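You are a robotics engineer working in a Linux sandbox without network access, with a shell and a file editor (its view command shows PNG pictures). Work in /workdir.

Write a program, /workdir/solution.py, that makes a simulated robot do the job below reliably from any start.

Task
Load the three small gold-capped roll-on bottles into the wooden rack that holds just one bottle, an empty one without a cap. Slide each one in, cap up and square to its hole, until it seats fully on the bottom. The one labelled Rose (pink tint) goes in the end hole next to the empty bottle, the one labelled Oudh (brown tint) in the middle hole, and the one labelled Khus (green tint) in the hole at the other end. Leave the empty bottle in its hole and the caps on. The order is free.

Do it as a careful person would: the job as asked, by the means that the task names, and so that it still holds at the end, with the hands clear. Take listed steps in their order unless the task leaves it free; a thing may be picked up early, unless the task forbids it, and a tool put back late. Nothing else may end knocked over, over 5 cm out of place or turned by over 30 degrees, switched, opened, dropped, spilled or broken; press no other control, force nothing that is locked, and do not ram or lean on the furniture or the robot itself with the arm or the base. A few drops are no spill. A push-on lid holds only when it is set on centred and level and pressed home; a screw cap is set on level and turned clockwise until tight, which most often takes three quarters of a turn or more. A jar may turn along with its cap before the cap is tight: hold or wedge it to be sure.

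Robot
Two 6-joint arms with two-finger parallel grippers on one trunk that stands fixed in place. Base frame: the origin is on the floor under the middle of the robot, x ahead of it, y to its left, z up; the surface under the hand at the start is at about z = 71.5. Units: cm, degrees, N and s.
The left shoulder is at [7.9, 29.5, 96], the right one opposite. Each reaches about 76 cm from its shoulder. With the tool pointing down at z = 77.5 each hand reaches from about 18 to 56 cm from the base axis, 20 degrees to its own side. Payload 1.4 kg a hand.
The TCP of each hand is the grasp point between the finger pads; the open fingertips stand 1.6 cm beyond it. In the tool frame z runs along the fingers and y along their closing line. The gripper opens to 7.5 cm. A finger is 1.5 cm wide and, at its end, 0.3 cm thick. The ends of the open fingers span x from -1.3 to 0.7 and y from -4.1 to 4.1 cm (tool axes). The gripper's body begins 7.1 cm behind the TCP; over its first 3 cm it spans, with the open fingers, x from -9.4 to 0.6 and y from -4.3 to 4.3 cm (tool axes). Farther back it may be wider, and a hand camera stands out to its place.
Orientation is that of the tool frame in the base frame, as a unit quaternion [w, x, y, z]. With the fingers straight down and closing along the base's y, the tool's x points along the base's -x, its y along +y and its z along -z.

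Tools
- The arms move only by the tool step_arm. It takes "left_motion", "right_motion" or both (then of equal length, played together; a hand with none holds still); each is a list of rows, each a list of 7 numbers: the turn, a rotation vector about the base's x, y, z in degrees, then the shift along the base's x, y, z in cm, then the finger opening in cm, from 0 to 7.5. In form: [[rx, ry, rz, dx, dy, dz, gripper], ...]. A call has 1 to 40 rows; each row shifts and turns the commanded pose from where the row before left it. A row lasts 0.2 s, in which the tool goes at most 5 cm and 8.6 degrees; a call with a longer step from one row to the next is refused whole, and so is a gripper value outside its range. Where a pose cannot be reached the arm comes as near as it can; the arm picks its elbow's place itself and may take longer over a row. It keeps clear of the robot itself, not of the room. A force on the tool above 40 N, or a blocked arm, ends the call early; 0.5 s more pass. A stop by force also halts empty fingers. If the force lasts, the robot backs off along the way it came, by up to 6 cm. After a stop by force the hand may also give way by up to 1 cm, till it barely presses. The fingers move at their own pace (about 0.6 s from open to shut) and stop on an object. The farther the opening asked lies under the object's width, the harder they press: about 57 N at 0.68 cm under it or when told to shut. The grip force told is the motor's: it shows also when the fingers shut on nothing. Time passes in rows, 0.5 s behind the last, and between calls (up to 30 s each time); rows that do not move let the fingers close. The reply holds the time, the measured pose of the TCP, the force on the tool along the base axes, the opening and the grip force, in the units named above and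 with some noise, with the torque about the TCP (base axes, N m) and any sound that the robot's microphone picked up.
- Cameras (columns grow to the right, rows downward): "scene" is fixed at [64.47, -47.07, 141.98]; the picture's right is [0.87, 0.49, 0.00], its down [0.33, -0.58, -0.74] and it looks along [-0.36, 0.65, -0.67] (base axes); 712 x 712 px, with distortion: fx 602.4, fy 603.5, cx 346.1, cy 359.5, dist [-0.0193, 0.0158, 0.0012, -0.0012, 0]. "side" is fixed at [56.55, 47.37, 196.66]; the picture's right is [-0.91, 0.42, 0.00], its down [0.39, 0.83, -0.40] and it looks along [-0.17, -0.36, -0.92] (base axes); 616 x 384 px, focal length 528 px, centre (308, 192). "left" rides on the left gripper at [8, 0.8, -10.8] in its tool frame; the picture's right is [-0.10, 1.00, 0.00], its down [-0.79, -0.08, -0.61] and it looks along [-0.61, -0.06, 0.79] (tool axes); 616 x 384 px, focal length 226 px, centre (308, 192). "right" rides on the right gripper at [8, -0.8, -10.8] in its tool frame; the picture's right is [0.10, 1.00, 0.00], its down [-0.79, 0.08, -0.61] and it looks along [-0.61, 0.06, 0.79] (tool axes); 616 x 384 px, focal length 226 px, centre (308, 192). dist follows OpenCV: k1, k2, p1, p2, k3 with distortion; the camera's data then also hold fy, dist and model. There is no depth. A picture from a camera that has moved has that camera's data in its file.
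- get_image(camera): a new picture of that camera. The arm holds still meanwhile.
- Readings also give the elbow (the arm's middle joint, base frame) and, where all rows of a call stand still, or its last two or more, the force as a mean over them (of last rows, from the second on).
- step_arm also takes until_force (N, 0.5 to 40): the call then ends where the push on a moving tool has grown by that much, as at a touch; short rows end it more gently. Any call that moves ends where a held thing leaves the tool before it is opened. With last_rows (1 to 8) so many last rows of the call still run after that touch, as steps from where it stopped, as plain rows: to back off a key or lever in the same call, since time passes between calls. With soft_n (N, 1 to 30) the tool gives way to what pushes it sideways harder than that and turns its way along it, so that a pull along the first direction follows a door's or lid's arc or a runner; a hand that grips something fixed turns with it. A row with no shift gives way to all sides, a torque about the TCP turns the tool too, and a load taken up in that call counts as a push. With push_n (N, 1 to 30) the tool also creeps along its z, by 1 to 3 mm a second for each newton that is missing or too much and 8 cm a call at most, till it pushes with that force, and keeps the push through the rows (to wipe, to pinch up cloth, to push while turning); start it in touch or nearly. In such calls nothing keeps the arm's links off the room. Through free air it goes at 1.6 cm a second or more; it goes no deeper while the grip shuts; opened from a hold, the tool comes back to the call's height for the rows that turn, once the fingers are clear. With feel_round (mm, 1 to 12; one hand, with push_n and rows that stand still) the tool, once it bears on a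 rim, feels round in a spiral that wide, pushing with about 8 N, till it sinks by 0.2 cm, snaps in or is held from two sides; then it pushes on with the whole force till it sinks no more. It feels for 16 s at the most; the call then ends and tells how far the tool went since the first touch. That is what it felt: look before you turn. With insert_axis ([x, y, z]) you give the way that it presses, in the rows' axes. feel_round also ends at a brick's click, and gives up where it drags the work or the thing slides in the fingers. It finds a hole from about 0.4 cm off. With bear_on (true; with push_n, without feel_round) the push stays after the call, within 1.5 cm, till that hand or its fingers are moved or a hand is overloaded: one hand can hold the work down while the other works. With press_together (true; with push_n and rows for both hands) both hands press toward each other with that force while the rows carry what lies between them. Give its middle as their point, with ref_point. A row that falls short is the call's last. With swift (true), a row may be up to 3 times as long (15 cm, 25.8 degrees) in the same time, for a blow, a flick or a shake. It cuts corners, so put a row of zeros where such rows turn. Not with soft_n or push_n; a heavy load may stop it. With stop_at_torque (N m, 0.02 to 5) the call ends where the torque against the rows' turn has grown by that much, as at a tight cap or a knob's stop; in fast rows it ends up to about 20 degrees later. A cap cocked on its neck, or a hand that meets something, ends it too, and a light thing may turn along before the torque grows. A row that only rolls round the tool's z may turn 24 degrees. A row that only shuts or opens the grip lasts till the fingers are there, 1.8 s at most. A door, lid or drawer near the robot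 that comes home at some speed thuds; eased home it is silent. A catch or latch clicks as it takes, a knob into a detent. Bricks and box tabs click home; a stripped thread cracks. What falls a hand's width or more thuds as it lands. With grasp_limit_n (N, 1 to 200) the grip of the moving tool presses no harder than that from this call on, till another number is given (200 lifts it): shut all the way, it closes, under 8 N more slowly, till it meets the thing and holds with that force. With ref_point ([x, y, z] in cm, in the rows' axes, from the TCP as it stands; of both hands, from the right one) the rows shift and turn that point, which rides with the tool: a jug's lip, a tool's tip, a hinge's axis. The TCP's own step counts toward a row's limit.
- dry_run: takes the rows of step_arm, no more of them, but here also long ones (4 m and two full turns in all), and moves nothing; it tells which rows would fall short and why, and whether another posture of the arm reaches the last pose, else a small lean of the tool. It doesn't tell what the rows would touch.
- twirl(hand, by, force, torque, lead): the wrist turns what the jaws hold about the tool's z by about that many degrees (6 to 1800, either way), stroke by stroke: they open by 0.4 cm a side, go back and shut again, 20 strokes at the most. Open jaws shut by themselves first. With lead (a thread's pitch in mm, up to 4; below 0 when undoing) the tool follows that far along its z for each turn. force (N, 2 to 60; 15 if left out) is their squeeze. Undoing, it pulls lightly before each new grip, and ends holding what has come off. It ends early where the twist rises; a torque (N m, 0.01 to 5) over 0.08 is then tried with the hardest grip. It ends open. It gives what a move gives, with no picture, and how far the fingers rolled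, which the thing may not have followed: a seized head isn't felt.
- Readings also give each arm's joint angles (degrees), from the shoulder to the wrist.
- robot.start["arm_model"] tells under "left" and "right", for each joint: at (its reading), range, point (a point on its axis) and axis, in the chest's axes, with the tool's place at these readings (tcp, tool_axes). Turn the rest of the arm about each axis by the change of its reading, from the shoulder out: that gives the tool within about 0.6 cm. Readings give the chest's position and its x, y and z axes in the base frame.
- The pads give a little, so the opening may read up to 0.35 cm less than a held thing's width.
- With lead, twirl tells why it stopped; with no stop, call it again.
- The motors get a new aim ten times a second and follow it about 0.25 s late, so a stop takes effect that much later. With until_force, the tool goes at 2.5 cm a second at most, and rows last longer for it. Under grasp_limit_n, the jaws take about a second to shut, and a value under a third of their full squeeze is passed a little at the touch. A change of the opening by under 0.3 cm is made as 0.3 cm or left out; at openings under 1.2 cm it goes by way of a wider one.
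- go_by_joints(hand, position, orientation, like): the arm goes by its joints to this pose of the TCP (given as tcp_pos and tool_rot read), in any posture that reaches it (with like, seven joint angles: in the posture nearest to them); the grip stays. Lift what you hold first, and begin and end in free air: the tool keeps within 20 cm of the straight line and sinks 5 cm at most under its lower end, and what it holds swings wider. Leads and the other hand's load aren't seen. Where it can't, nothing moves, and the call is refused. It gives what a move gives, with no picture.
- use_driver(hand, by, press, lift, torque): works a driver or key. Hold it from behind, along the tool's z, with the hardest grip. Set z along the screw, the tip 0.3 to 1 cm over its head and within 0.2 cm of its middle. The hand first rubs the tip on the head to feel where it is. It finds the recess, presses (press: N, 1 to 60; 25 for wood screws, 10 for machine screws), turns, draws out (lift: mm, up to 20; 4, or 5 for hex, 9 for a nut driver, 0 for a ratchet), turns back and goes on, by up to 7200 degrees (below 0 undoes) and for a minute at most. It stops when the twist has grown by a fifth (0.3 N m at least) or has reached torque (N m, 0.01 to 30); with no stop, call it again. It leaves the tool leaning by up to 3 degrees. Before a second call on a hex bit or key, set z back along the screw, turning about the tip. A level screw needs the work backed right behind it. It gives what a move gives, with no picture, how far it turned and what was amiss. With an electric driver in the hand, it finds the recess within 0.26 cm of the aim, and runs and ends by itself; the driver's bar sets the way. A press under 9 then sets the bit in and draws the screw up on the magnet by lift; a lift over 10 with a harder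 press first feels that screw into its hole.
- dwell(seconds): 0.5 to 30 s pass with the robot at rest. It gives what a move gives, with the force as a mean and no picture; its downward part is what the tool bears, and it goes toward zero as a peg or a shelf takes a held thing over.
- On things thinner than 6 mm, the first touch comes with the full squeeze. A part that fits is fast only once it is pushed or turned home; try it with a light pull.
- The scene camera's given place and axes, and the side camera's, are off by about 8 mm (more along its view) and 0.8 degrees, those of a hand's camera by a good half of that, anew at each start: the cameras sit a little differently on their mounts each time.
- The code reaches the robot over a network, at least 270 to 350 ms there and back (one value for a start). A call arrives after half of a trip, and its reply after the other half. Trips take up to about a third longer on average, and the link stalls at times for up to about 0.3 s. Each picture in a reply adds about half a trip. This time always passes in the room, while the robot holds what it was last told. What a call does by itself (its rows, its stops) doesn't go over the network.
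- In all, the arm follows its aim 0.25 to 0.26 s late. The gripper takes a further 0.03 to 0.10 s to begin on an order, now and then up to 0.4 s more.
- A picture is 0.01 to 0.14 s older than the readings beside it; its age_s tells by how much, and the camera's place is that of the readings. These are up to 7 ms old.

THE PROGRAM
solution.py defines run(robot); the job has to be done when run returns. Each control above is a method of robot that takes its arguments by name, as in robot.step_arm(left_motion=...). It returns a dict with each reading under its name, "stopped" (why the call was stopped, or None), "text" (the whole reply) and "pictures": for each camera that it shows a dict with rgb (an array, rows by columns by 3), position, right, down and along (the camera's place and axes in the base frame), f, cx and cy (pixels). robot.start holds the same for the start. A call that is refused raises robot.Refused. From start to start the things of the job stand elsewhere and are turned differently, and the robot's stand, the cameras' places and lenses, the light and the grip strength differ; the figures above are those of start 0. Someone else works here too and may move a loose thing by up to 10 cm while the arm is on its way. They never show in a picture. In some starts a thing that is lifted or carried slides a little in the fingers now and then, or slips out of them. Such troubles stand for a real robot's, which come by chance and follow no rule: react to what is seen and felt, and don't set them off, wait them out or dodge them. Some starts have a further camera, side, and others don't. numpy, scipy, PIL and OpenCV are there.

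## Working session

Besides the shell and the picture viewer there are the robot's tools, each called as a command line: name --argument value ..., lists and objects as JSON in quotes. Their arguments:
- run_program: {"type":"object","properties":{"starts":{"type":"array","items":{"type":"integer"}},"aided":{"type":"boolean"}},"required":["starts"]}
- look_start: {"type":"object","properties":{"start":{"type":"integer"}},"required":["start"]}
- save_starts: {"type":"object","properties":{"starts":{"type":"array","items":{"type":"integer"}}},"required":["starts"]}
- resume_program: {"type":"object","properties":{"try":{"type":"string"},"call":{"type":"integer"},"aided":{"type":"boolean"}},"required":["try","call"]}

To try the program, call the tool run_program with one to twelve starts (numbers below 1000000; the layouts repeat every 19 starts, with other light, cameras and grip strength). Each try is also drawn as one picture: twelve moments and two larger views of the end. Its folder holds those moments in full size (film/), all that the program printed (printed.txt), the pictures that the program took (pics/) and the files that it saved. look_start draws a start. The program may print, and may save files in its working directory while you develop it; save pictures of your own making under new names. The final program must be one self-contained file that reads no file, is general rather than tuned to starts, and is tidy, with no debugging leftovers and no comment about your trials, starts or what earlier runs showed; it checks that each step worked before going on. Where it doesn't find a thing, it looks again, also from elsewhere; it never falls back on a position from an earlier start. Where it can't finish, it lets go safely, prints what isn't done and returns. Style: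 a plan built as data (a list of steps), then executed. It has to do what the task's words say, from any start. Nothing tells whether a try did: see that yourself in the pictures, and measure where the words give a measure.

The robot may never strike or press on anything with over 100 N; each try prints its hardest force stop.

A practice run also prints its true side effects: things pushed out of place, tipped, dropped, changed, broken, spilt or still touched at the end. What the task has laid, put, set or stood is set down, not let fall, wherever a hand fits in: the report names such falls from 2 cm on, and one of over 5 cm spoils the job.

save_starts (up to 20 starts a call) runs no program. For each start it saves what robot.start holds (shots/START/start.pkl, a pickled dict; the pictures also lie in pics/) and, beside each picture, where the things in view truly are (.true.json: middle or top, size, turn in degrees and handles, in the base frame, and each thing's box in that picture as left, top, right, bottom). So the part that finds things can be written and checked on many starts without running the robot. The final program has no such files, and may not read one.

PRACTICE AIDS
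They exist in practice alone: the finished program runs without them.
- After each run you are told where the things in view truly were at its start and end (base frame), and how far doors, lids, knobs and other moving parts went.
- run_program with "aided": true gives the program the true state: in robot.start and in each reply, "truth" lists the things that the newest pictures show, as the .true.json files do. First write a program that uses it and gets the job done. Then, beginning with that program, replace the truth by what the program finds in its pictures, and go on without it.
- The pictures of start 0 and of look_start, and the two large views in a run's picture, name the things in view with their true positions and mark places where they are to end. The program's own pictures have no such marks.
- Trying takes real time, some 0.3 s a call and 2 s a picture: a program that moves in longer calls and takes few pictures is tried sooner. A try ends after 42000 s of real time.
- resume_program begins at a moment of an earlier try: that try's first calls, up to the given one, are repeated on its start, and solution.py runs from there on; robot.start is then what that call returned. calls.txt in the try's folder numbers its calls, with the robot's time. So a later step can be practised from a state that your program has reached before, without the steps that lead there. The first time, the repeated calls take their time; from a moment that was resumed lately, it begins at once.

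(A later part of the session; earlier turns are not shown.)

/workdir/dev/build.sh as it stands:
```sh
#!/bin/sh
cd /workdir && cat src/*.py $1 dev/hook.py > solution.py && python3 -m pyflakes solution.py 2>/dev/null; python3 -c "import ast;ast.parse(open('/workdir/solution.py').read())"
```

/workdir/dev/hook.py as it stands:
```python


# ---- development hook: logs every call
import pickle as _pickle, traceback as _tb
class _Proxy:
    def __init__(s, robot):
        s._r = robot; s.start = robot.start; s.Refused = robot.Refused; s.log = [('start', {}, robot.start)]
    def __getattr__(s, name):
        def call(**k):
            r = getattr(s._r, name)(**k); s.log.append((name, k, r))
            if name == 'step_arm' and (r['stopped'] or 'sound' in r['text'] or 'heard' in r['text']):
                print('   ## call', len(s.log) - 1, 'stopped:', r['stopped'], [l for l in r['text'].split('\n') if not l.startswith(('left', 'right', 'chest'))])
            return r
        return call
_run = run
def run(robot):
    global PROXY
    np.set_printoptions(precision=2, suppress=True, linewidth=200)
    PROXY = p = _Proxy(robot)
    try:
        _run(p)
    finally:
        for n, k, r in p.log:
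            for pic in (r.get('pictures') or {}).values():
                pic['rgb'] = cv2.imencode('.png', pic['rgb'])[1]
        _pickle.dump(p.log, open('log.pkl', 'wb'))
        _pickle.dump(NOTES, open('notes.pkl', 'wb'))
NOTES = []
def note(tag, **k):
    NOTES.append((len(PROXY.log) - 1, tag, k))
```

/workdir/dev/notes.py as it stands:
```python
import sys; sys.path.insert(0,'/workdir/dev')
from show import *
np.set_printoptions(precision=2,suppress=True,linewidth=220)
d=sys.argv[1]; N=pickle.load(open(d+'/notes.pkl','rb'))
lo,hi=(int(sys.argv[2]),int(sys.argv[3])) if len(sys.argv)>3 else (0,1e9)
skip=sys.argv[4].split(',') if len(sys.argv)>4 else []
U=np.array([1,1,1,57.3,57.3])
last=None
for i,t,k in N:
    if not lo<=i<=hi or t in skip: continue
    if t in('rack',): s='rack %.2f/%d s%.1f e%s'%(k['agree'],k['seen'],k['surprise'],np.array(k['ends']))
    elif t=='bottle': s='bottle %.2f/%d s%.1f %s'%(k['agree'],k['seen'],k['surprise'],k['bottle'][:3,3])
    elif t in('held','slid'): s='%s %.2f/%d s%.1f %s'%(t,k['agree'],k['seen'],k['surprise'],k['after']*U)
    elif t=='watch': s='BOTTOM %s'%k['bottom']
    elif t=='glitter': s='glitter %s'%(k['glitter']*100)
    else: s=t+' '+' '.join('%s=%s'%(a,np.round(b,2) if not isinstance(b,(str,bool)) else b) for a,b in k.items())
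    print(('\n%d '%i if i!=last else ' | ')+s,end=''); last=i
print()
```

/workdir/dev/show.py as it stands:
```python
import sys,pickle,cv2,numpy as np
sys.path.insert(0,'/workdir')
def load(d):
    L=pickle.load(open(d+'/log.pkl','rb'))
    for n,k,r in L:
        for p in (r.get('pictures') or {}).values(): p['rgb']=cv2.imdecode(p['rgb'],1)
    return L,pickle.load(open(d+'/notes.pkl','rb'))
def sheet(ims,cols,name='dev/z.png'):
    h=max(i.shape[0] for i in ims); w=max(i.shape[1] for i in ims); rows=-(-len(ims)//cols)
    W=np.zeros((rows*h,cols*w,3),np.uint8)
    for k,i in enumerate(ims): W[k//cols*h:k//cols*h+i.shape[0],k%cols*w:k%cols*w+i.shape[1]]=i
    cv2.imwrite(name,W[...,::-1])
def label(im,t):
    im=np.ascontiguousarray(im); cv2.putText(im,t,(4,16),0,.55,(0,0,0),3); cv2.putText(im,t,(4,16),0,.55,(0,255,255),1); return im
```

```bash
cd /workdir && cat src/40_job.py
```

```text
# ---------------------------------------------------------------- what the cameras know

class Sight:
    """The places of the rack and of the bottle at hand, measured with a hand's camera."""

    RACK_ENDS = [(side * RACK_OUTLINE.outward[:, 0] > 0.5) & (side * RACK_OUTLINE.points[:, 0] > RACK_HALF[0] - 0.1)
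                 & (abs(RACK_OUTLINE.points[:, 1]) > HOLE_HALF + 0.2) for side in (-1, 1)]
    WIDE = (10, 8, 6, 4, 3, 2, 2)

    def __init__(self):
        self.belief, self.lying = Belief(), False
        self.belief.reset("table", [TABLE_Z], 0.3)
        for name, size in (("rack", 3), ("resting", 4), ("held", 5)):
            self.belief.reset(name, np.zeros(size), 1)

    def table(self, state=None):
        return self.belief.get("table", state)[0]

    def rack(self, state=None):
        x, y, yaw = self.belief.get("rack", state)
        return pose(turn(yaw * UP), [x, y, self.table(state) + RACK_HEIGHT])

    def mouth(self, hole, state=None):
        return apply(self.rack(state), hole_place(hole))

    def resting(self, state=None):
        x, y, z, yaw = self.belief.get("resting", state)
        return bottle_pose([x, y, self.table(state) + z], direction(yaw) if self.lying else UP)

    def held(self, state=None):
        """The held bottle's pose in the tool frame."""
        *place, tilt, lean = self.belief.get("held", state)
        return hold_pose(tilt, place, lean)

    def expect_rack(self, rack):
        self.belief.reset("rack", [*rack[:2, 3], heading_of(rack[:3, 0])], [2, 2, 4 * DEG])

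    def expect_bottle(self, bottle, sigma, sigma_height=0.02):
        self.lying = bottle[2, 2] < 0.5
        self.belief.reset("resting", [*bottle[:2, 3], bottle[2, 3] - TABLE_Z, heading_of(bottle[:3, 2])],
                          [sigma, sigma, sigma_height, 0.15])

    def see_fingers(self, arm):
        fit = fit_outline(arm.look(masked=False), self.belief, lambda state: inv(arm.mount(state)), FINGER_OUTLINE,
                          reaches=(14,) + self.WIDE, noise=1.5)
        return self.take(fit, agreement(fit) > 0.7)

    def take(self, fit, good):
        if good:
            self.belief.adopt(fit)
        return good

    def track_rack(self, arm, view):
        """Measure the rack where it is expected."""
        fit = fit_outline(view, self.belief, lambda state: inv(arm.eye(state)) @ self.rack(state), RACK_OUTLINE)
        ends = [agreement(fit, end) for end in self.RACK_ENDS if (fit.seen & end).sum() > 3]
        note("rack", agree=agreement(fit), seen=fit.seen.sum(), surprise=fit.surprise, ends=ends)
        return self.take(fit, fit.seen.sum() > 70 and agreement(fit) > 0.7 and fit.surprise < 6
                         and min(ends, default=0) > 0.3)

    def search_rack(self, arm, view, reach):
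        """Find the rack within a distance of where it was, also trying it a hole to either side."""
        def place(state):
            return inv(arm.eye(state)) @ self.rack(state)

        belief, was, fits = self.belief.copy(), self.rack(), []
        belief.loosen("rack", [reach, reach, 0.3])
        (_, found), = search_racks(view, was[:2, 3] - reach, was[:2, 3] + reach, 1, 1)
        if found[:3, 0] @ was[:3, 0] < 0:
            found = found @ pose(turn(np.pi * UP), np.zeros(3))
        for holes in (0, -1, 1):
            seen_as = inv(view.pose) @ shifted(found, holes * HOLE_PITCH * found[:3, 0])
            start, _ = belief.given(lambda state: twist_between(seen_as, place(state)), [0.1, 0.1, 0.02, 0.1, 0.1, 0.2])
            fits.append(fit_outline(view, belief, place, RACK_OUTLINE, start, self.WIDE))
        fit = max(fits, key=lambda fit: 2 * fit.agree.sum() - fit.seen.sum())
        note("search rack", agree=[agreement(f) for f in fits], seen=[f.seen.sum() for f in fits], surprise=fit.surprise)
        return self.take(fit, fit.seen.sum() > 90 and agreement(fit) > 0.65)

    def track_bottle(self, arm, view, sunk=0.0):
        """Measure the resting bottle where it is expected."""
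        fit = fit_outline(view, self.belief, lambda state: inv(arm.eye(state)) @ self.resting(state),
                          partial(bottle_outline, sunk=sunk), noise=0.7)
        note("bottle", agree=agreement(fit), seen=fit.seen.sum(), surprise=fit.surprise, eye=arm.eye(fit.mean), bottle=self.resting(fit.mean), rack=self.rack(fit.mean), width=arm.width, mount=arm.mount())
        return self.take(fit, fit.seen.sum() > 25 and agreement(fit) > 0.55 and fit.surprise < 6)

    def search_bottle(self, arm, view, near, reach, axes):
        """The bottles within a distance of a place, each one becoming the resting bottle in its turn."""
        for score, guess in search_bottles(view, near[:2] - reach, near[:2] + reach, axes, 4):
            note("guess", score=score, at=guess[:3, 3], axis=guess[:3, 2])
            if score > 0.2:
                self.expect_bottle(guess, 0.6)
                if self.track_bottle(arm, view):
                    yield self.resting()

    def grasped(self, arm):
        """The resting bottle is now the held one: centred between the pads, otherwise as it stood."""
        def in_tool(state=None):
            bottle = inv(arm.tool(state)) @ self.resting(state)
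            x, _, z = apply(bottle, GRIP_HEIGHT * UP)
            return np.array([x, z, np.arctan2(-bottle[0, 2], -bottle[2, 2])])

        x, z, tilt = in_tool()
        self.belief.reset("held", [x, 0, z, tilt, 0], [1, 0.05, 1, 0.2, 0.6 * DEG])
        self.belief.adopt(self.belief.given(lambda state: self.belief.get("held", state)[[0, 2, 3]] - in_tool(state),
                                            [0.05, 0.05, 0.4 * DEG]))

    def track_held(self, arm, view, sunk=0.0):
        """Measure the bottle in the fingers, where it may have slid or swung."""
        def fitted(belief, **options):
            return fit_outline(view, belief, lambda state: inv(arm.mount(state)) @ self.held(state),
                               partial(bottle_outline, sunk=sunk), noise=0.7, **options)

        self.belief.loosen("held", [0.015, 0.01, 0.015, 0.15 * DEG, 0.1 * DEG])
        fit = fitted(self.belief)
        note("held", agree=agreement(fit), seen=fit.seen.sum(), surprise=fit.surprise, before=self.belief.get("held"), after=self.belief.get("held", fit.mean), mount=arm.mount(fit.mean), width=arm.width, sunk=sunk)
        if self.take(fit, agreement(fit) > 0.55 and fit.surprise < 4):
            return True
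        belief, fits = self.belief.copy(), []
        belief.loosen("held", [0.4, 0.05, 0.4, 5 * DEG, 0.5 * DEG])
        for slide, swing in product((0, 0.5, 1, -0.5), (0, -8 * DEG, 8 * DEG)):
            start = belief.mean.copy()
            start[belief.slots["held"]] += [*(-slide * self.held()[:3, 2]), swing, 0]
            fits.append(fitted(belief, start=start))
        fit = max(fits, key=lambda fit: fit.agree.sum() - fit.surprise)
        note("slid", agree=agreement(fit), seen=fit.seen.sum(), surprise=fit.surprise, before=self.belief.get("held"), after=self.belief.get("held", fit.mean))
        return self.take(fit, agreement(fit) > 0.5)


def hold_pose(tilt, place=(0, 0, 0), lean=0.0):
    """A bottle in the tool frame, held by its cap at a place so that it is upright at that tilt."""
    rotation = turn([0, tilt - np.pi, 0]) @ turn([lean, 0, 0])
    return pose(rotation, place - GRIP_HEIGHT * rotation[:, 2])


# ---------------------------------------------------------------- the job

Grasp = namedtuple("Grasp", "arm tilt heading")


class Job:
    """The steps of the job.  Each one checks its result and raises Trouble if that is amiss."""

    SQUEEZE = 30
    APPROACH_OPENING, RELEASE_OPENING = 4.6, 3.0
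    DEPTH = RACK_HEIGHT - RACK_FLOOR
    FINE = (0.05, 0.25, 1.2 * DEG)
    PROBES = (0, 0, -0.2, 0.2, 0, -0.4, 0.4, 0)      # tries at a hole, off it along the line of sight

    def __init__(self, robot):
        self.robot, self.sight = robot, Sight()
        self.arms = [Arm(robot, hand, self.sight.belief) for hand in HANDS]
        self.arm = None             # the arm that is not parked
        self.holes = {}             # name -> its hole; the empty bottle's is under None
        self.loose = {}             # name -> pose on the table
        self.tints = {}
        self.holding = None
        self.loaded = []

    # ------------------------------------------------------------ getting about

    def park_both(self):
        for arm in self.arms:
            arm.park()

    def use(self, arm):
        """Bring an arm into play, or none, and park the other."""
        if self.arm not in (None, arm):
            self.arm.park()
        self.arm = arm

    def viewpoint(self, arm, target, tilt, swing=0.0, height=TRAVEL_Z - 1.5):
        """A reachable pose, tilted at least so far, from which the target shows beyond the fingers."""
        heading = arm.bearing(target) + swing
        for tilt in np.arange(tilt, 64, 4) * DEG:
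            rotation = tool_turn(heading, tilt)
            camera = rotation @ arm.camera[:3, 3]
            back = (height + camera[2] - target[2]) * np.tan(tilt + 15 * DEG) + camera @ direction(heading)
            goal = pose(rotation, np.r_[(target - back * direction(heading))[:2], height])
            if arm.reaches(goal):
                return goal
        return None

    def guesses(self, search, least):
        """Places worth a close look: from the scene camera, then from the hands at several lookouts."""
        def good(view):
            return [place for score, place in search(view) if score > least]

        self.use(None)
        yield from good(View(self.robot.get_image(camera="scene")["pictures"]["scene"]))
        for (swing, tilt), arm in product(((-35, 15), (-10, 35), (-60, 35), (25, 25)), self.arms):
            heading = swing * DEG * HANDS[arm.hand]
            self.use(arm)
            arm.travel(pose(tool_turn(heading, tilt * DEG), np.r_[(arm.shoulder + 32 * direction(heading))[:2], TABLE_Z + 24]))
            yield from good(arm.look())

    # ------------------------------------------------------------ finding things

    def calibrate(self, arm):
        """Look at the rack from several sides, which measures both it and the arm.  Returns the views."""
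        self.use(arm)
        arm.opening, views = OPEN, []
        for tilt, swing, height in ((10, 0, 20), (20, 25, 16), (20, -25, 16), (36, 0, 14)):
            goal = self.viewpoint(arm, self.sight.rack()[:3, 3], tilt, swing * DEG, TABLE_Z + height)
            if goal is not None:
                arm.travel(goal)
                self.sight.see_fingers(arm)
                view = arm.look()
                if (views and self.sight.track_rack(arm, view)) or self.sight.search_rack(arm, view, 13 if views else 8):
                    view.pose = arm.eye()
                    views.append((view, self.sight.rack()))
        arm.calibrated = len(views) > 1
        return views

    def find_rack(self):
        """Find the rack with just one bottle, in a hole next to an end, and deal out the holes."""
        scene = View(self.robot.start["pictures"]["scene"])
        bottles = [place[:3, 3] for _, place in search_bottles(scene, *WORKSPACE, [UP], 3)]
        for guess in self.guesses(lambda view: search_racks(view, *WORKSPACE, 3, 12), 0.5):
            arm = min(self.arms, key=lambda arm: norm(np.array(bottles + [guess[:3, 3]]) - arm.shoulder, axis=1).max())
            self.sight.expect_rack(guess)
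            views = self.calibrate(arm)
            if arm.calibrated:
                glitter = np.ma.median(np.ma.masked_invalid([neck_glitter(*view) for view in views]), axis=0).filled(0)
                *_, second, empty = np.argsort(glitter)
                note("glitter", all=[neck_glitter(*view) for view in views], glitter=glitter)
                if empty in (1, HOLES - 2) and glitter[empty] > 1.3 * glitter[second]:
                    rose = 0 if empty == 1 else HOLES - 1
                    self.holes = {None: empty, "Rose": rose, "Oudh": HOLES // 2, "Khus": HOLES - 1 - rose}
                    return
        raise Trouble("found no rack that holds just one bottle")

    def in_rack(self, bottle):
        return (abs(apply(inv(self.sight.rack()), bottle[:3, 3])[:2]) < RACK_HALF).all()

    def sightings(self, axes):
        """Each bottle on the table that a close look confirms, with its tint."""
        seen = []

        def new(bottle):
            return not self.in_rack(bottle) and all(norm((bottle - other)[:2, 3]) > 1.6 for other in seen)

        for guess in self.guesses(lambda view: search_bottles(view, *WORKSPACE, axes, 6), 0.25):
            middle = apply(guess, 4 * UP)
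            for arm in sorted(self.arms, key=lambda arm: not arm.calibrated):
                goal = self.viewpoint(arm, middle, 24)
                if goal is None or not new(guess):
                    continue
                self.ready(arm)
                arm.travel(goal)
                view = arm.look()
                for bottle in self.sight.search_bottle(arm, view, middle, 7, axes):
                    if new(bottle):
                        seen.append(bottle)
                        view.pose = arm.eye()
                        note("tint", tint=tint_of(view, bottle), at=bottle[:3, 3])
                        yield bottle, tint_of(view, bottle)
                        break
                break

    def ready(self, arm):
        self.use(arm)
        if not arm.calibrated:
            self.calibrate(arm)
        if not arm.calibrated:
            raise Trouble(f"the {arm.hand} hand does not see the rack")

    def find_bottles(self):
        """Find the three bottles and name them: Khus is the greenest, and Rose is lighter than Oudh."""
        found = []
        for sighting in self.sightings([UP]):
            found.append(sighting)
            if len(found) == 3:
                *others, khus = sorted(found, key=lambda sighting: sighting[1][0])
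                oudh, rose = sorted(others, key=lambda sighting: sighting[1][1])
                for name, sighting in (("Khus", khus), ("Oudh", oudh), ("Rose", rose)):
                    self.loose[name], self.tints[name] = sighting
                return
        raise Trouble(f"found only {len(found)} of the three bottles")

    def name_of(self, tint):
        return min(self.tints, key=lambda name: norm(self.tints[name] - tint))

    def find_again(self, name):
        for bottle, tint in self.sightings([UP]):
            if self.name_of(tint) not in self.loaded:
                self.loose[self.name_of(tint)] = bottle
            if self.name_of(tint) == name:
                return
        raise Trouble("cannot find it")

    # ------------------------------------------------------------ choosing a grasp

    def obstacles(self, name):
        """All else in the way, as upright cylinders (x, y, radius, top)."""
        holes = [self.sight.mouth(hole) for hole in range(HOLES)]
        result = [(x, y, RACK_HALF[1] + 0.5, z) for x, y, z in holes]
        for other in [None] + self.loaded:
            x, y, z = holes[self.holes[other]]
            result.append((x, y, RADIUS, z - self.DEPTH + (CAP_TOP if other else GRIP_HEIGHT)))
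        for other, bottle in self.loose.items():
            if other != name and bottle is not None:
                result += [(x, y, RADIUS, z + RADIUS) for x, y, z in apply(bottle, np.outer((1, 4, 7), UP))]
        return np.array(result)

    def room_for(self, arm, goal, opening, obstacles):
        """Whether the arm reaches a pose from above, with fingers and camera clear of the obstacles."""
        balls = np.array([[*arm.camera[:3, 3], 3.0], [4, 0, -10, 2.6]]
                         + [[x, side * (opening / 2 + y), z, radius] for side in (-1, 1)
                            for x, y, z, radius in ((0, 0.2, 1, 0.7), (-0.6, 0.4, -1, 0.9), (-2, 0.9, -4, 2))])
        centres, radii = apply(goal, balls[:, :3])[:, None], balls[:, 3:]
        beside = norm(centres[..., :2] - obstacles[:, :2], axis=-1) - obstacles[:, 2]
        above = centres[..., 2] - obstacles[:, 3]
        return ((np.hypot(np.maximum(beside, 0), np.maximum(above, 0)) > radii).all() and arm.reaches(goal)
                and arm.reaches(shifted(goal, (TRAVEL_Z - goal[2, 3]) * UP), 12 * DEG))

    def heading_at_hole(self, name, arm, held, heading):
        """The handiest heading for seating a bottle that was taken at a heading, with its cost."""
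        floor, obstacles = self.sight.mouth(self.holes[name]) - self.DEPTH * UP, self.obstacles(name)
        across = heading_of(self.sight.rack()[:3, 1])
        options = sorted((0.6 * abs(change) + 0.3 * abs(wrap(heading + change - arm.bearing(floor)))
                          + 0.15 * abs(wrap(heading + change - across, np.pi)), heading + change)
                         for change in np.arange(-90, 91, 15) * DEG)
        for cost, heading in options:
            if self.room_for(arm, pose(turn(heading * UP), floor) @ inv(held), self.RELEASE_OPENING, obstacles):
                return heading, cost
        return None, np.inf

    def choose_grasp(self, name):
        """The handiest arm, tilt and heading with which a bottle can be both taken and seated."""
        bottle, obstacles, best = self.loose[name], self.obstacles(name), (np.inf, None)
        options = [(tilt - 30 * DEG + 0.3 * abs(swing) + (0 if arm.calibrated else 35 * DEG),
                    Grasp(arm, tilt, arm.bearing(bottle[:3, 3]) + swing))
                   for arm, tilt, swing in product(self.arms, np.arange(30, 63, 4) * DEG, np.arange(-60, 61, 10) * DEG)]
        for cost, grasp in sorted(options, key=lambda option: option[0]):
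            if cost > best[0]:
                break
            if self.room_for(grasp.arm, grasp_pose(bottle, grasp), self.APPROACH_OPENING, obstacles):
                cost += self.heading_at_hole(name, grasp.arm, hold_pose(grasp.tilt), grasp.heading)[1]
                if cost < best[0]:
                    best = cost, grasp
        if best[1] is None:
            raise Trouble("it is out of reach")
        return best[1]

    # ------------------------------------------------------------ picking up

    def spot(self, name):
        """Measure a loose bottle from here, wherever near its last place it is.  Returns how far it was off."""
        arm, sight, was = self.arm, self.sight, self.loose[name]
        view = arm.look()
        if sight.track_rack(arm, view):
            view.pose = arm.eye()
        sight.belief.loosen("resting", [0.02, 0.02, 0, 0])
        if not sight.track_bottle(arm, view):
            found = (bottle for reach in (3, 14) for bottle in sight.search_bottle(arm, view, was[:3, 3], reach, [UP])
                     if not self.in_rack(bottle) and self.name_of(tint_of(view, bottle)) == name)
            if next(found, None) is None:
                self.loose[name] = None
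                raise Trouble("it is not where it was")
        self.loose[name] = sight.resting()
        note("tint", tint=tint_of(view, sight.resting()), at=sight.resting()[:3, 3], name=name)
        return norm((sight.resting() - was)[:3, 3])

    def pick(self, name):
        if self.holding == name:
            return
        if self.loose[name] is None:
            self.find_again(name)
        grasp = self.choose_grasp(name)
        arm, sight = grasp.arm, self.sight
        print(f"{name}: {arm.hand} hand, tilt {grasp.tilt / DEG:.0f}, heading {grasp.heading / DEG:.0f}")
        self.ready(arm)
        sight.expect_bottle(self.loose[name], 0.4)

        def goal(shift=np.zeros(3)):
            return shifted(grasp_pose(sight.resting(), grasp), shift)

        def look_again(tolerance):
            if self.spot(name) > tolerance:
                raise Trouble("it has been moved")

        arm.opening = self.APPROACH_OPENING
        arm.travel(goal(6.5 * UP - 3 * direction(grasp.heading)))
        look_again(2.0)
        arm.move(goal(3.4 * UP), pace=1.2)
        look_again(1.0)
        arm.move(goal(0.2 * UP), pace=0.7)
        for _ in range(6):
            look_again(1.0)
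            miss = apply(inv(arm.tool()), goal()[:3, 3])
            note("pick miss", miss=miss)
            if abs(miss[1]) < 0.12 and norm(miss) < 0.35:
                break
            arm.nudge(goal(), np.zeros(3), (0.08, 0.2, 1.5 * DEG))
        else:
            if norm(miss) > 0.6:
                raise Trouble("the fingers do not get round its cap")
        sight.grasped(arm)
        arm.grip(0, grasp_limit_n=self.SQUEEZE)
        if abs(arm.width - 2 * CAP_RADIUS) > 0.4:
            arm.grip(self.APPROACH_OPENING)
            raise Trouble("the fingers missed its cap")
        self.holding, self.taken_at = name, grasp.heading
        arm.move(shifted(arm.tool(), 2 * UP), pace=0.8)
        self.check_hold(arm.look())

    def check_hold(self, view, sunk=0.0):
        if self.arm.width < RADIUS:
            raise Trouble("it has slipped out")
        if not self.sight.track_held(self.arm, view, sunk):
            raise Trouble("it does not show in the fingers")

    # ------------------------------------------------------------ seating

    def bottom(self, hole, state=None):
        """Where the held bottle's bottom is, from the middle of a hole's mouth."""
        return (self.arm.tool(state) @ self.sight.held(state))[:3, 3] - self.sight.mouth(hole, state)

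    def watch(self, hole):
        """Measure both the rack and the held bottle, and return bottom(hole)."""
        arm, sight, was = self.arm, self.sight, self.sight.mouth(hole)
        view = arm.look()
        self.check_hold(view, max(0, -self.bottom(hole)[2]))
        if not (sight.track_rack(arm, view) or sight.search_rack(arm, view, 13)):
            raise Trouble("the rack does not show")
        note("watch", bottom=self.bottom(hole), eye=arm.eye(), rack=sight.rack(), bottle=arm.tool() @ sight.held(), lead=arm.aim - arm.joints)
        if norm(sight.mouth(hole) - was) > 2:
            raise Trouble("the rack has been moved")
        return self.bottom(hole)

    def insert(self, name):
        arm, sight, hole = self.arm, self.sight, self.holes[name]
        heading, _ = self.heading_at_hole(name, arm, sight.held(), self.taken_at)
        if heading is None:
            raise Trouble("its hole is out of reach")

        def goal(height, off=0.0):
            place = sight.mouth(hole) + height * UP + off * direction(heading)
            return pose(turn(heading * UP), place) @ inv(sight.held())

        def step_to(height, off=0.0, free=True):
            arm.nudge(goal(height, off), sight.held()[:3, 3], self.FINE, free)
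            if not free:
                sight.belief.loosen("rack", [0.1, 0.1, 0.5 * DEG])
            return self.watch(hole)

        arm.travel(goal(6.5))
        self.watch(hole)
        for off in self.PROBES:
            arm.move(goal(2.0, off), pace=1.0)
            self.watch(hole)
            step_to(1.2, off)
            for _ in range(6):
                bottom = step_to(0.5, off)
                if norm((bottom - off * direction(heading))[:2]) < 0.12 and bottom[2] < 0.85:
                    break
            if step_to(-0.9, off, free=False)[2] < -0.5 or step_to(-0.9, off, free=False)[2] < -0.5:
                break
            note("on the rim")
            sight.belief.adopt(sight.belief.given(lambda state: self.bottom(hole, state)[2], 0.08))
        else:
            raise Trouble("it does not go into its hole")
        height = step_to(-self.DEPTH, free=False)[2]
        for _ in range(5):
            before, height = height, step_to(height - 0.7, free=False)[2]
            if before - height < 0.15 and height < 0.4 - self.DEPTH:
                return
        raise Trouble("it does not reach the bottom")

    def release(self, name):
        """Let go of the seated bottle, and see that it stands on the floor of its hole."""
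        arm, sight = self.arm, self.sight
        arm.relax()
        arm.grip(self.RELEASE_OPENING)
        self.holding, self.loose[name] = None, None
        arm.move(shifted(arm.tool(), 4 * UP), pace=0.8)
        if not self.seated(name, arm.look()):
            raise Trouble("it does not stand in its hole")
        self.loaded.append(name)

    def seated(self, name, view):
        arm, sight = self.arm, self.sight
        if not (sight.track_rack(arm, view) or sight.search_rack(arm, view, 13)):
            return False
        x, y, _ = sight.mouth(self.holes[name])
        sight.expect_bottle(bottle_pose([x, y, TABLE_Z + RACK_FLOOR], UP), 0.15, 0.4)
        found = sight.track_bottle(arm, view, self.DEPTH)
        note("seated", found=found, at=sight.resting()[:3, 3] - sight.mouth(self.holes[name]))
        return found and sight.resting()[2, 3] < sight.table() + RACK_FLOOR + 0.5

    def recover(self):
        """Get the hand up and clear after trouble."""
        arm = self.arm
        if self.holding and arm.width < RADIUS:
            self.loose[self.holding], self.holding = None, None
        if arm is not None:
            if not self.holding:
                arm.opening = max(arm.opening, self.RELEASE_OPENING)
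            arm.travel(shifted(arm.tool(), max(0, TRAVEL_Z - arm.tool()[2, 3]) * UP))


def grasp_pose(bottle, grasp):
    return pose(turn(grasp.heading * UP), bottle[:3, 3]) @ inv(hold_pose(grasp.tilt))


# ---------------------------------------------------------------- the plan

Step = namedtuple("Step", "aim actions tries")


def carry_out(job, step):
    for _ in range(step.tries):
        try:
            for action in step.actions:
                action()
            return True
        except Trouble as trouble:
            print(f"{step.aim}: {trouble}")
            note("trouble", text=str(trouble))
            job.recover()
    return False


def run(robot):
    job = Job(robot)
    survey = [Step("clear the view", [job.park_both], 2),
              Step("find the rack", [job.find_rack], 2),
              Step("find the bottles", [job.find_bottles], 2)]
    if not all(carry_out(job, step) for step in survey):
        print("Not done: no bottle is loaded.")
        return
    order = sorted(job.loose, key=lambda name: norm(job.loose[name][:3, 3] - job.sight.rack()[:3, 3]))
    plan = [Step(f"load {name}", [partial(action, name) for action in (job.pick, job.insert, job.release)], 4)
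            for name in order]
    plan.append(Step("clear the hands", [partial(job.use, None)], 2))
    undone = [step.aim for step in plan if not carry_out(job, step)]
    print("Not done: " + ", ".join(undone) if undone else "Done.")
```

```bash
cd /workdir && python3 - <<'E'
s=open('dev/notes.py').read()
s=s.replace("isinstance(b,(str,bool))","isinstance(b,(str,bool,np.bool_,type(None)))")
open('dev/notes.py','w').write(s)
E
ls runs runs/*006* ; dev/build.sh
```

```text
runs:
002_start0
003_start0
004_start0
004_start1
004_start12
004_start7
005_start0
005_start12
006_start0

runs/006_start0:
calls.txt
film
film.png
log.pkl
notes.pkl
pics
printed.txt
solution.py
```

run_program --starts '[1,2,7,12,17]' --aided true

```text
start 1: the program ran to its end; ended at 211 s after 136 calls; force stops 0; side effects: none; picture: runs/007_start1/film.png
truly, at the start (base frame, cm): labelled roll-on bottle middle [65.8, 4.9, 74.8], turned -135.0 degrees; first sales rack hole top [44.7, -16.1, 72.3], turned -135.0 degrees; labelled roll-on bottle middle [56.6, 0.0, 74.8], turned -135.0 degrees; third sales rack hole top [39.6, -21.2, 72.3], turned -135.0 degrees; labelled roll-on bottle middle [51.6, -9.2, 74.8], turned -135.0 degrees; fifth sales rack hole top [34.5, -26.3, 72.3], turned -135.0 degrees; roll-on bottle middle [42.1, -18.7, 75.6], turned -135.0 degrees; sales rack middle [39.6, -21.2, 73.0], turned -135.0 degrees; gold cap middle [51.6, -9.2, 78.1], turned -135.0 degrees; felt pen middle [58.4, -28.5, 71.9], turned -37.0 degrees; gold cap middle [56.6, 0.0, 78.1], turned -135.0 degrees; tester card middle [37.5, -50.2, 71.5], turned -131.0 degrees; syringe plunger middle [62.7, -33.9, 72.4], slid to -0.0 (shut 0.0, open 5.8); syringe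 middle [64.2, -32.8, 72.4], turned -141.0 degrees; roller plug middle [67.6, -18.0, 72.5], turned 62.0 degrees; steel plug dish middle [69.3, -19.1, 72.3], turned -135.0 degrees
truly, at the end (base frame, cm): labelled roll-on bottle middle [44.8, -16.2, 75.6], turned -135.0 degrees; first sales rack hole top [44.8, -16.2, 72.3], turned -135.0 degrees; labelled roll-on bottle middle [39.7, -21.6, 75.6], turned -134.0 degrees; third sales rack hole top [39.7, -21.3, 72.3], turned -135.0 degrees; labelled roll-on bottle middle [34.7, -26.6, 75.6], turned -135.0 degrees; fifth sales rack hole top [34.6, -26.4, 72.3], turned -135.0 degrees; roll-on bottle middle [42.2, -18.8, 75.6], turned -135.0 degrees; tester card middle [31.1, -58.0, 71.5], turned -140.0 degrees; tester card middle [37.5, -50.2, 71.5], turned -131.0 degrees; gold cap middle [34.7, -26.6, 78.9], turned -135.0 degrees; small glass beaker middle [21.9, -68.6, 74.4], turned -135.0 degrees; gold cap middle [39.7, -21.6, 78.9], turned -134.0 degrees; small steel funnel middle [32.2, -72.5, 73.5], turned -135.0 degrees; sponge middle [15.2, -78.1, 72.8]; sales rack middle [39.7, -21.3, 73.0], turned -135.0 degrees; atomiser button middle [35.4, -83.4, 81.3], slid to -0.0 (shut 0.0, open 0.6)
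truly, parts that move: syringe plunger slides from 0 (shut) to 58 (open) mm: -0 at the start, -0 to -0 on the way, -0 at the end; atomiser button slides from 0 (shut) to 6 (open) mm: -0 at the start, -0 to -0 on the way, -0 at the end
Khus: left hand, tilt 42, heading -41
Oudh: left hand, tilt 34, heading -61
Rose: left hand, tilt 46, heading -43
Done.

start 2: the program ran to its end; ended at 212 s after 139 calls; force stops 0; side effects: none; picture: runs/007_start2/film.png
truly, at the start (base frame, cm): labelled roll-on bottle middle [55.2, 15.6, 74.8], turned -135.0 degrees; first sales rack hole top [34.1, -5.5, 72.3], turned -135.0 degrees; labelled roll-on bottle middle [46.0, 10.6, 74.8], turned -135.0 degrees; third sales rack hole top [29.0, -10.6, 72.3], turned -135.0 degrees; labelled roll-on bottle middle [41.0, 1.4, 74.8], turned -135.0 degrees; fifth sales rack hole top [23.9, -15.7, 72.3], turned -135.0 degrees; roll-on bottle middle [31.5, -8.1, 75.6], turned -135.0 degrees; sales rack middle [29.0, -10.6, 73.0], turned -135.0 degrees; gold cap middle [41.0, 1.4, 78.1], turned -135.0 degrees; felt pen middle [47.8, -17.9, 71.9], turned -37.0 degrees; gold cap middle [46.0, 10.6, 78.1], turned -135.0 degrees; syringe plunger middle [52.1, -23.3, 72.4], slid to -0.0 (shut 0.0, open 5.8); syringe middle [53.5, -22.2, 72.4], turned -141.0 degrees; roller plug middle [57.0, -7.4, 72.5], turned 62.0 degrees; tester card middle [26.9, -39.6, 71.5], turned -131.0 degrees; steel plug dish middle [58.7, -8.5, 72.3], turned -135.0 degrees
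truly, at the end (base frame, cm): labelled roll-on bottle middle [34.2, -5.7, 75.6], turned -135.0 degrees; first sales rack hole top [34.1, -5.6, 72.3], turned -135.0 degrees; labelled roll-on bottle middle [28.9, -10.6, 75.6], turned -136.0 degrees; third sales rack hole top [29.0, -10.6, 72.3], turned -135.0 degrees; labelled roll-on bottle middle [24.0, -15.7, 75.6], turned -135.0 degrees; fifth sales rack hole top [23.9, -15.7, 72.3], turned -135.0 degrees; roll-on bottle middle [31.6, -8.1, 75.6], turned -135.0 degrees; tester card middle [20.5, -47.4, 71.5], turned -140.0 degrees; tester card middle [26.9, -39.6, 71.5], turned -131.0 degrees; small glass beaker middle [11.3, -58.0, 74.4], turned -135.0 degrees; small steel funnel middle [21.6, -61.9, 73.5], turned -135.0 degrees; atomiser button middle [24.8, -72.8, 81.3], slid to -0.0 (shut 0.0, open 0.6); roll-on bottle middle [55.7, -45.3, 87.8], turned -115.0 degrees; rose water atomiser middle [24.8, -72.8, 75.8], turned -135.0 degrees; gold cap middle [24.0, -15.7, 78.9], turned -135.0 degrees; sponge middle [4.6, -67.5, 72.8]
truly, parts that move: syringe plunger slides from 0 (shut) to 58 (open) mm: -0 at the start, -0 to -0 on the way, -0 at the end; atomiser button slides from 0 (shut) to 6 (open) mm: -0 at the start, -0 to -0 on the way, -0 at the end
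Khus: left hand, tilt 30, heading -78
Oudh: left hand, tilt 30, heading -44
Rose: left hand, tilt 30, heading -45
Done.

start 7: the program ran to its end; ended at 217 s after 139 calls; force stops 0; side effects: none; picture: runs/007_start7/film.png
truly, at the start (base frame, cm): labelled roll-on bottle middle [72.8, 19.1, 74.8], turned -135.0 degrees; first sales rack hole top [51.8, -2.0, 72.3], turned -135.0 degrees; labelled roll-on bottle middle [63.6, 14.1, 74.8], turned -135.0 degrees; third sales rack hole top [46.7, -7.1, 72.3], turned -135.0 degrees; labelled roll-on bottle middle [58.7, 4.9, 74.8], turned -135.0 degrees; fifth sales rack hole top [41.6, -12.2, 72.3], turned -135.0 degrees; roll-on bottle middle [49.2, -4.5, 75.6], turned -135.0 degrees; sales rack middle [46.7, -7.1, 73.0], turned -135.0 degrees; tester card middle [44.5, -36.1, 71.5], turned -131.0 degrees; gold cap middle [58.7, 4.9, 78.1], turned -135.0 degrees; gold cap middle [63.6, 14.1, 78.1], turned -135.0 degrees; tester card middle [38.2, -43.8, 71.5], turned -140.0 degrees; felt pen middle [65.4, -14.3, 71.9], turned -37.0 degrees; syringe plunger middle [69.8, -19.8, 72.4], slid to -0.0 (shut 0.0, open 5.8); gold cap middle [72.8, 19.1, 78.1], turned -135.0 degrees; syringe middle [71.2, -18.6, 72.4], turned -141.0 degrees
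truly, at the end (base frame, cm): labelled roll-on bottle middle [51.8, -2.1, 75.6], turned -145.0 degrees; first sales rack hole top [51.9, -2.1, 72.3], turned -135.0 degrees; labelled roll-on bottle middle [46.9, -7.3, 75.6], turned -136.0 degrees; third sales rack hole top [46.7, -7.1, 72.3], turned -135.0 degrees; labelled roll-on bottle middle [41.5, -12.2, 75.6], turned -135.0 degrees; fifth sales rack hole top [41.6, -12.2, 72.3], turned -135.0 degrees; roll-on bottle middle [49.3, -4.6, 75.6], turned -135.0 degrees; small glass beaker middle [29.0, -54.4, 74.4], turned -135.0 degrees; sponge middle [22.3, -64.0, 72.8]; tester card middle [38.2, -43.8, 71.5], turned -140.0 degrees; small steel funnel middle [39.2, -58.3, 73.5], turned -135.0 degrees; tester card middle [44.5, -36.1, 71.5], turned -131.0 degrees; kitchen scale middle [12.7, -77.1, 72.4], turned -135.0 degrees
truly, parts that move: syringe plunger slides from 0 (shut) to 58 (open) mm: -0 at the start, -0 to -0 on the way, -0 at the end; atomiser button slides from 0 (shut) to 6 (open) mm: -0 at the start, -0 to -0 on the way, -0 at the end
Khus: left hand, tilt 30, heading -46
Oudh: left hand, tilt 34, heading -36
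Rose: left hand, tilt 54, heading -29
load Rose: the rack does not show
load Rose: the rack does not show
load Rose: the rack does not show
load Rose: the rack does not show
   ## call 139 stopped: None ['t: 216.9', 'heard: thud']
Not done: load Rose

start 12: the program ran to its end; ended at 198 s after 123 calls; force stops 0; side effects: none; picture: runs/007_start12/film.png
truly, at the start (base frame, cm): labelled roll-on bottle middle [55.2, 8.5, 74.8], turned -135.0 degrees; first sales rack hole top [34.1, -12.6, 72.3], turned -135.0 degrees; labelled roll-on bottle middle [46.0, 3.5, 74.8], turned -135.0 degrees; third sales rack hole top [29.0, -17.7, 72.3], turned -135.0 degrees; labelled roll-on bottle middle [41.0, -5.7, 74.8], turned -135.0 degrees; fifth sales rack hole top [23.9, -22.8, 72.3], turned -135.0 degrees; roll-on bottle middle [31.5, -15.1, 75.6], turned -135.0 degrees; sales rack middle [29.0, -17.7, 73.0], turned -135.0 degrees; gold cap middle [41.0, -5.7, 78.1], turned -135.0 degrees; felt pen middle [47.7, -25.0, 71.9], turned -37.0 degrees; gold cap middle [46.0, 3.5, 78.1], turned -135.0 degrees; syringe plunger middle [52.1, -30.4, 72.4], slid to -0.0 (shut 0.0, open 5.8); syringe middle [53.5, -29.3, 72.4], turned -141.0 degrees; tester card middle [26.9, -46.7, 71.5], turned -131.0 degrees; roller plug middle [57.0, -14.5, 72.5], turned 62.0 degrees; steel plug dish middle [58.7, -15.6, 72.3], turned -135.0 degrees
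truly, at the end (base frame, cm): labelled roll-on bottle middle [34.2, -12.7, 75.6], turned -136.0 degrees; first sales rack hole top [34.1, -12.6, 72.3], turned -135.0 degrees; labelled roll-on bottle middle [29.2, -17.8, 75.6], turned -135.0 degrees; third sales rack hole top [29.0, -17.7, 72.3], turned -135.0 degrees; labelled roll-on bottle middle [24.1, -22.8, 75.6], turned -136.0 degrees; fifth sales rack hole top [24.0, -22.8, 72.3], turned -135.0 degrees; roll-on bottle middle [31.6, -15.2, 75.6], turned -135.0 degrees; tester card middle [26.9, -46.7, 71.5], turned -131.0 degrees; tester card middle [20.5, -54.4, 71.5], turned -140.0 degrees; gold cap middle [24.1, -22.8, 78.9], turned -136.0 degrees; small glass beaker middle [11.3, -65.1, 74.4], turned -135.0 degrees; small steel funnel middle [21.6, -68.9, 73.5], turned -135.0 degrees; roll-on bottle middle [55.7, -52.4, 87.8], turned -115.0 degrees; gold cap middle [29.2, -17.8, 78.9], turned -135.0 degrees; atomiser button middle [24.7, -79.9, 81.3], slid to -0.0 (shut 0.0, open 0.6); black screw cap middle [60.0, -52.0, 85.8], turned -135.0 degrees
truly, parts that move: syringe plunger slides from 0 (shut) to 58 (open) mm: -0 at the start, -0 to -0 on the way, -0 at the end; atomiser button slides from 0 (shut) to 6 (open) mm: -0 at the start, -0 to -0 on the way, -0 at the end
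Khus: left hand, tilt 30, heading -86
Oudh: left hand, tilt 30, heading -44
Rose: left hand, tilt 30, heading -44
Done.

start 17: the program ran to its end; ended at 223 s after 149 calls; force stops 0; side effects: none; picture: runs/007_start17/film.png
truly, at the start (base frame, cm): labelled roll-on bottle middle [65.8, 19.1, 74.8], turned -135.0 degrees; first sales rack hole top [44.7, -2.0, 72.3], turned -135.0 degrees; labelled roll-on bottle middle [56.6, 14.2, 74.8], turned -135.0 degrees; third sales rack hole top [39.6, -7.1, 72.3], turned -135.0 degrees; labelled roll-on bottle middle [51.6, 5.0, 74.8], turned -135.0 degrees; fifth sales rack hole top [34.5, -12.2, 72.3], turned -135.0 degrees; roll-on bottle middle [42.1, -4.5, 75.6], turned -135.0 degrees; sales rack middle [39.6, -7.1, 73.0], turned -135.0 degrees; gold cap middle [51.6, 5.0, 78.1], turned -135.0 degrees; gold cap middle [56.6, 14.2, 78.1], turned -135.0 degrees; tester card middle [37.5, -36.1, 71.5], turned -131.0 degrees; felt pen middle [58.4, -14.3, 71.9], turned -37.0 degrees; tester card middle [31.1, -43.8, 71.5], turned -140.0 degrees; gold cap middle [65.8, 19.1, 78.1], turned -135.0 degrees; syringe plunger middle [62.7, -19.8, 72.4], slid to -0.0 (shut 0.0, open 5.8); syringe middle [64.2, -18.6, 72.4], turned -141.0 degrees
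truly, at the end (base frame, cm): labelled roll-on bottle middle [41.9, 1.0, 74.6], turned -137.0 degrees; first sales rack hole top [44.7, -2.0, 72.3], turned -135.0 degrees; labelled roll-on bottle middle [39.8, -7.3, 75.6], turned -133.0 degrees; third sales rack hole top [39.7, -7.1, 72.3], turned -135.0 degrees; labelled roll-on bottle middle [34.7, -12.4, 75.6], turned -134.0 degrees; fifth sales rack hole top [34.6, -12.3, 72.3], turned -135.0 degrees; roll-on bottle middle [42.2, -4.6, 75.6], turned -135.0 degrees; small glass beaker middle [21.9, -54.4, 74.4], turned -135.0 degrees; tester card middle [31.1, -43.8, 71.5], turned -140.0 degrees; small steel funnel middle [32.2, -58.3, 73.5], turned -135.0 degrees; atomiser button middle [35.4, -69.3, 81.3], slid to -0.0 (shut 0.0, open 0.6); sponge middle [15.2, -64.0, 72.8]; tester card middle [37.5, -36.1, 71.5], turned -131.0 degrees; rose water atomiser middle [35.4, -69.3, 75.8], turned -135.0 degrees; gold cap middle [34.7, -12.4, 78.9], turned -134.0 degrees; oil pump middle [36.1, -87.7, 90.4], slid to -0.0 (shut 0.0, open 1.3)
truly, parts that move: syringe plunger slides from 0 (shut) to 58 (open) mm: -0 at the start, -0 to -0 on the way, -0 at the end; atomiser button slides from 0 (shut) to 6 (open) mm: -0 at the start, -0 to -0 on the way, -0 at the end; oil pump slides from 0 (shut) to 13 (open) mm: -0 at the start, -0 to -0 on the way, -0 at the end
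Khus: left hand, tilt 30, heading -49
Oudh: left hand, tilt 30, heading -48
Rose: left hand, tilt 34, heading -30
load Rose: the rack does not show
load Rose: the rack does not show
load Rose: the rack does not show
load Rose: the rack does not show
Not done: load Rose
```

```bash
cd /workdir && python3 dev/notes.py runs/007_start7 95 200 | cut -c1-260; echo; python3 dev/notes.py runs/007_start17 95 200 | cut -c1-260
```

```text
95 held 0.98/46 s2.2 [-0.07 -0.04  0.07 35.44  0.35] | rack 0.90/220 s2.2 e[1. 1.] | BOTTOM [ 0.53 -0.43 -0.01] | on the rim 
97 held 0.95/40 s2.2 [-0.07 -0.04  0.07 35.44  0.36] | rack 0.92/220 s2.5 e[1. 1.] | BOTTOM [-0.09  0.22  1.91]
99 held 0.95/40 s2.3 [-0.07 -0.04  0.07 35.43  0.34] | rack 0.90/220 s2.0 e[1. 1.] | BOTTOM [-0.14  0.08  1.28]
101 held 0.89/46 s2.3 [-0.07 -0.04  0.07 35.44  0.3 ] | rack 0.90/220 s1.9 e[1. 1.] | BOTTOM [ 0.03 -0.1   0.8 ]
103 held 0.91/46 s2.0 [-0.07 -0.04  0.07 35.43  0.27] | rack 0.90/220 s2.1 e[1. 1.] | BOTTOM [-0.32  0.23  0.39]
105 held 0.89/46 s2.2 [-0.07 -0.03  0.07 35.41  0.23] | rack 0.88/220 s1.9 e[1. 1.] | BOTTOM [-0.29  0.16  0.41]
107 held 1.00/46 s2.2 [-0.07 -0.03  0.08 35.42  0.28] | rack 0.90/220 s2.1 e[1. 1.] | BOTTOM [-0.09  0.17  0.43]
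109 held 0.98/46 s2.1 [-0.07 -0.03  0.08 35.43  0.27] | rack 0.92/220 s2.1 e[1. 1.] | BOTTOM [ 0.09 -0.09 -0.54]
111 held 1.00/35 s1.6 [-0.07 -0.03  0.08 35.41  0.26] | rack 0.90/220 s2.0 e[1. 1.] | BOTTOM [-0.08 -0.04 -2.17]
113 held 0.97/33 s1.6 [-0.07 -0.03  0.08 35.4   0.25] | rack 0.90/220 s2.1 e[1. 1.] | BOTTOM [ 0.16 -0.16 -2.3 ]
117 rack 0.90/220 s2.1 e[1. 1.] | bottle 0.88/50 s3.0 [46.99 -7.56 72.29] | seated found=True at=[ 0.15 -0.18 -2.28]
119 rack 0.00/0 s0.0 e[] | bottle 0.79/63 s3.3 [73.28 18.75 71.43] | tint tint=[-0.26 -0.38] at=[73.28 18.75 71.43] name=Rose
121 rack 0.00/0 s0.0 e[] | bottle 0.61/56 s3.9 [73.25 18.63 71.43] | tint tint=[-0.22 -0.4 ] at=[73.25 18.63 71.43] name=Rose
123 rack 0.00/0 s0.0 e[] | bottle 0.71/56 s3.8 [73.23 18.59 71.43] | tint tint=[-0.15 -0.35] at=[73.23 18.59 71.43] name=Rose | pick miss miss=[0.06 0.02 0.16]
126 held 0.80/40 s3.0 [ 0.06 -0.01  0.12 53.8   0.06]
128 held 0.82/40 s2.5 [ 0.06 -0.01  0.11 53.84  0.03] | rack 1.00/1 s0.2 e[] | search rack agree=[0.47 0.27 0.42] seen=[220 220 220] surprise=3.03 | trouble text=the rack does not show
131 held 0.78/40 s2.8 [ 0.07 -0.02  0.09 53.83 -0.  ] | rack 1.00/14 s1.0 e[] | search rack agree=[0.45 0.45 0.34] seen=[220 220 220] surprise=2.77 | trouble text=the rack does not show
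134 held 0.75/40 s2.9 [ 0.07 -0.02  0.09 53.79 -0.04] | rack 0.87/23 s1.3 e[] | search rack agree=[0.27 0.28 0.26] seen=[220 220 220] surprise=3.37 | trouble text=the rack does not show
137 held 0.82/40 s2.6 [ 0.07 -0.02  0.08 53.79 -0.09] | rack 1.00/8 s0.5 e[] | search rack agree=[0.26 0.27 0.32] seen=[220 220 220] surprise=3.01 | trouble text=the rack does not show


95 held 0.91/47 s2.3 [ 0.22 -0.02  1.09 29.9   0.16] | rack 0.88/220 s1.6 e[0.67 1.  ] | BOTTOM [ 0.08 -0.1   0.4 ]
97 held 0.91/47 s2.3 [ 0.22 -0.02  1.09 29.89  0.18] | rack 0.87/220 s1.5 e[0.67 1.  ] | BOTTOM [ 0.09 -0.1   0.38]
99 held 0.89/47 s2.4 [ 0.22 -0.02  1.09 29.93  0.18] | rack 0.87/220 s1.9 e[0.67 1.  ] | BOTTOM [ 0.26 -0.31 -0.01]
101 held 0.91/47 s2.5 [ 0.22 -0.02  1.09 29.95  0.19] | rack 0.88/220 s1.7 e[0.67 1.  ] | BOTTOM [ 0.34 -0.4  -0.01] | on the rim 
103 held 0.85/47 s2.5 [ 0.22 -0.02  1.09 29.97  0.17] | rack 0.90/220 s1.8 e[0.67 1.  ] | BOTTOM [-0.08  0.1   1.86]
105 held 0.94/47 s2.3 [ 0.22 -0.02  1.09 29.97  0.19] | rack 0.86/220 s1.8 e[0.67 1.  ] | BOTTOM [-0.39  0.42  0.88]
107 held 0.94/47 s2.3 [ 0.22 -0.02  1.09 29.93  0.22] | rack 0.86/220 s1.3 e[0.67 1.  ] | BOTTOM [-0.22  0.28  0.54]
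109 held 0.96/47 s2.2 [ 0.22 -0.02  1.1  29.9   0.24] | rack 0.88/220 s1.7 e[0.67 1.  ] | BOTTOM [-0.23  0.31  0.43]
111 held 0.89/47 s2.4 [ 0.22 -0.02  1.1  29.95  0.23] | rack 0.87/220 s1.2 e[0.67 1.  ] | BOTTOM [-0.06  0.06  0.48]
113 held 0.91/47 s2.1 [ 0.22 -0.02  1.1  29.95  0.23] | rack 0.90/220 s1.8 e[0.67 1.  ] | BOTTOM [ 0.01 -0.01 -0.89]
115 held 0.86/36 s2.2 [ 0.22 -0.02  1.1  29.97  0.23] | rack 0.89/220 s1.4 e[1. 1.] | BOTTOM [ 0.15 -0.12 -2.12]
117 held 0.94/34 s1.8 [ 0.22 -0.02  1.11 29.99  0.22] | rack 0.89/220 s1.9 e[0.83 1.  ] | BOTTOM [ 0.08 -0.08 -2.31]
119 held 0.91/34 s1.9 [ 0.21 -0.02  1.11 30.    0.21] | rack 0.90/220 s2.1 e[0.83 1.  ] | BOTTOM [ 0.11 -0.18 -2.31]
123 rack 0.89/220 s2.8 e[0.67 1.  ] | bottle 0.82/50 s3.3 [39.24 -7.17 72.34] | seated found=True at=[ 0.12 -0.18 -2.26]
125 rack 0.00/0 s0.0 e[] | bottle 0.75/63 s3.5 [65.57 19.02 71.46] | tint tint=[-0.27 -0.03] at=[65.57 19.02 71.46] name=Rose
127 rack 0.00/0 s0.0 e[] | bottle 0.59/63 s4.2 [65.51 18.93 71.46] | tint tint=[-0.3   0.02] at=[65.51 18.93 71.46] name=Rose
129 rack 0.00/0 s0.0 e[] | bottle 0.62/63 s3.9 [65.51 18.91 71.46] | tint tint=[-0.29  0.09] at=[65.51 18.91 71.46] name=Rose | pick miss miss=[ 0.23 -0.06  0.31]
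131 rack 0.00/0 s0.0 e[] | bottle 0.61/56 s4.0 [65.55 18.88 71.45] | tint tint=[-0.25  0.13] at=[65.55 18.88 71.45] name=Rose | pick miss miss=[-0.57  0.08 -0.34]
133 rack 0.00/0 s0.0 e[] | bottle 0.61/56 s3.5 [65.57 18.89 71.45] | tint tint=[-0.2   0.06] at=[65.57 18.89 71.45] name=Rose | pick miss miss=[-0.2   0.02  0.02]
136 held 0.53/40 s3.8 [-0.11 -0.03  0.02 34.27 -0.  ] | slid 0.79/38 s3.6 [ 0.3   0.02 -0.31 40.71  0.63]
138 held 0.74/39 s3.1 [ 0.32  0.01 -0.34 40.11  0.89] | rack 0.71/83 s1.5 e[] | search rack agree=[0.42 0.36 0.36] seen=[134 118 149] surprise=2.62 | trouble text=the rack does not show
141 held 0.75/40 s3.0 [ 0.33 -0.01 -0.36 39.77  1.15] | rack 0.78/83 s1.3 e[] | search rack agree=[0.43 0.43 0.36] seen=[137 119 151] surprise=2.4 | trouble text=the rack does not show
144 held 0.75/40 s2.8 [ 0.34 -0.01 -0.37 39.61  1.29] | rack 0.75/83 s1.3 e[] | search rack agree=[0.44 0.41 0.39] seen=[139 123 153] surprise=2.62 | trouble text=the rack does not show
147 held 0.75/40 s2.7 [ 0.34 -0.02 -0.38 39.51  1.39] | rack 0.80/83 s1.2 e[] | search rack agree=[0.43 0.43 0.37] seen=[139 123 152] surprise=2.1 | trouble text=the rack does not show
```

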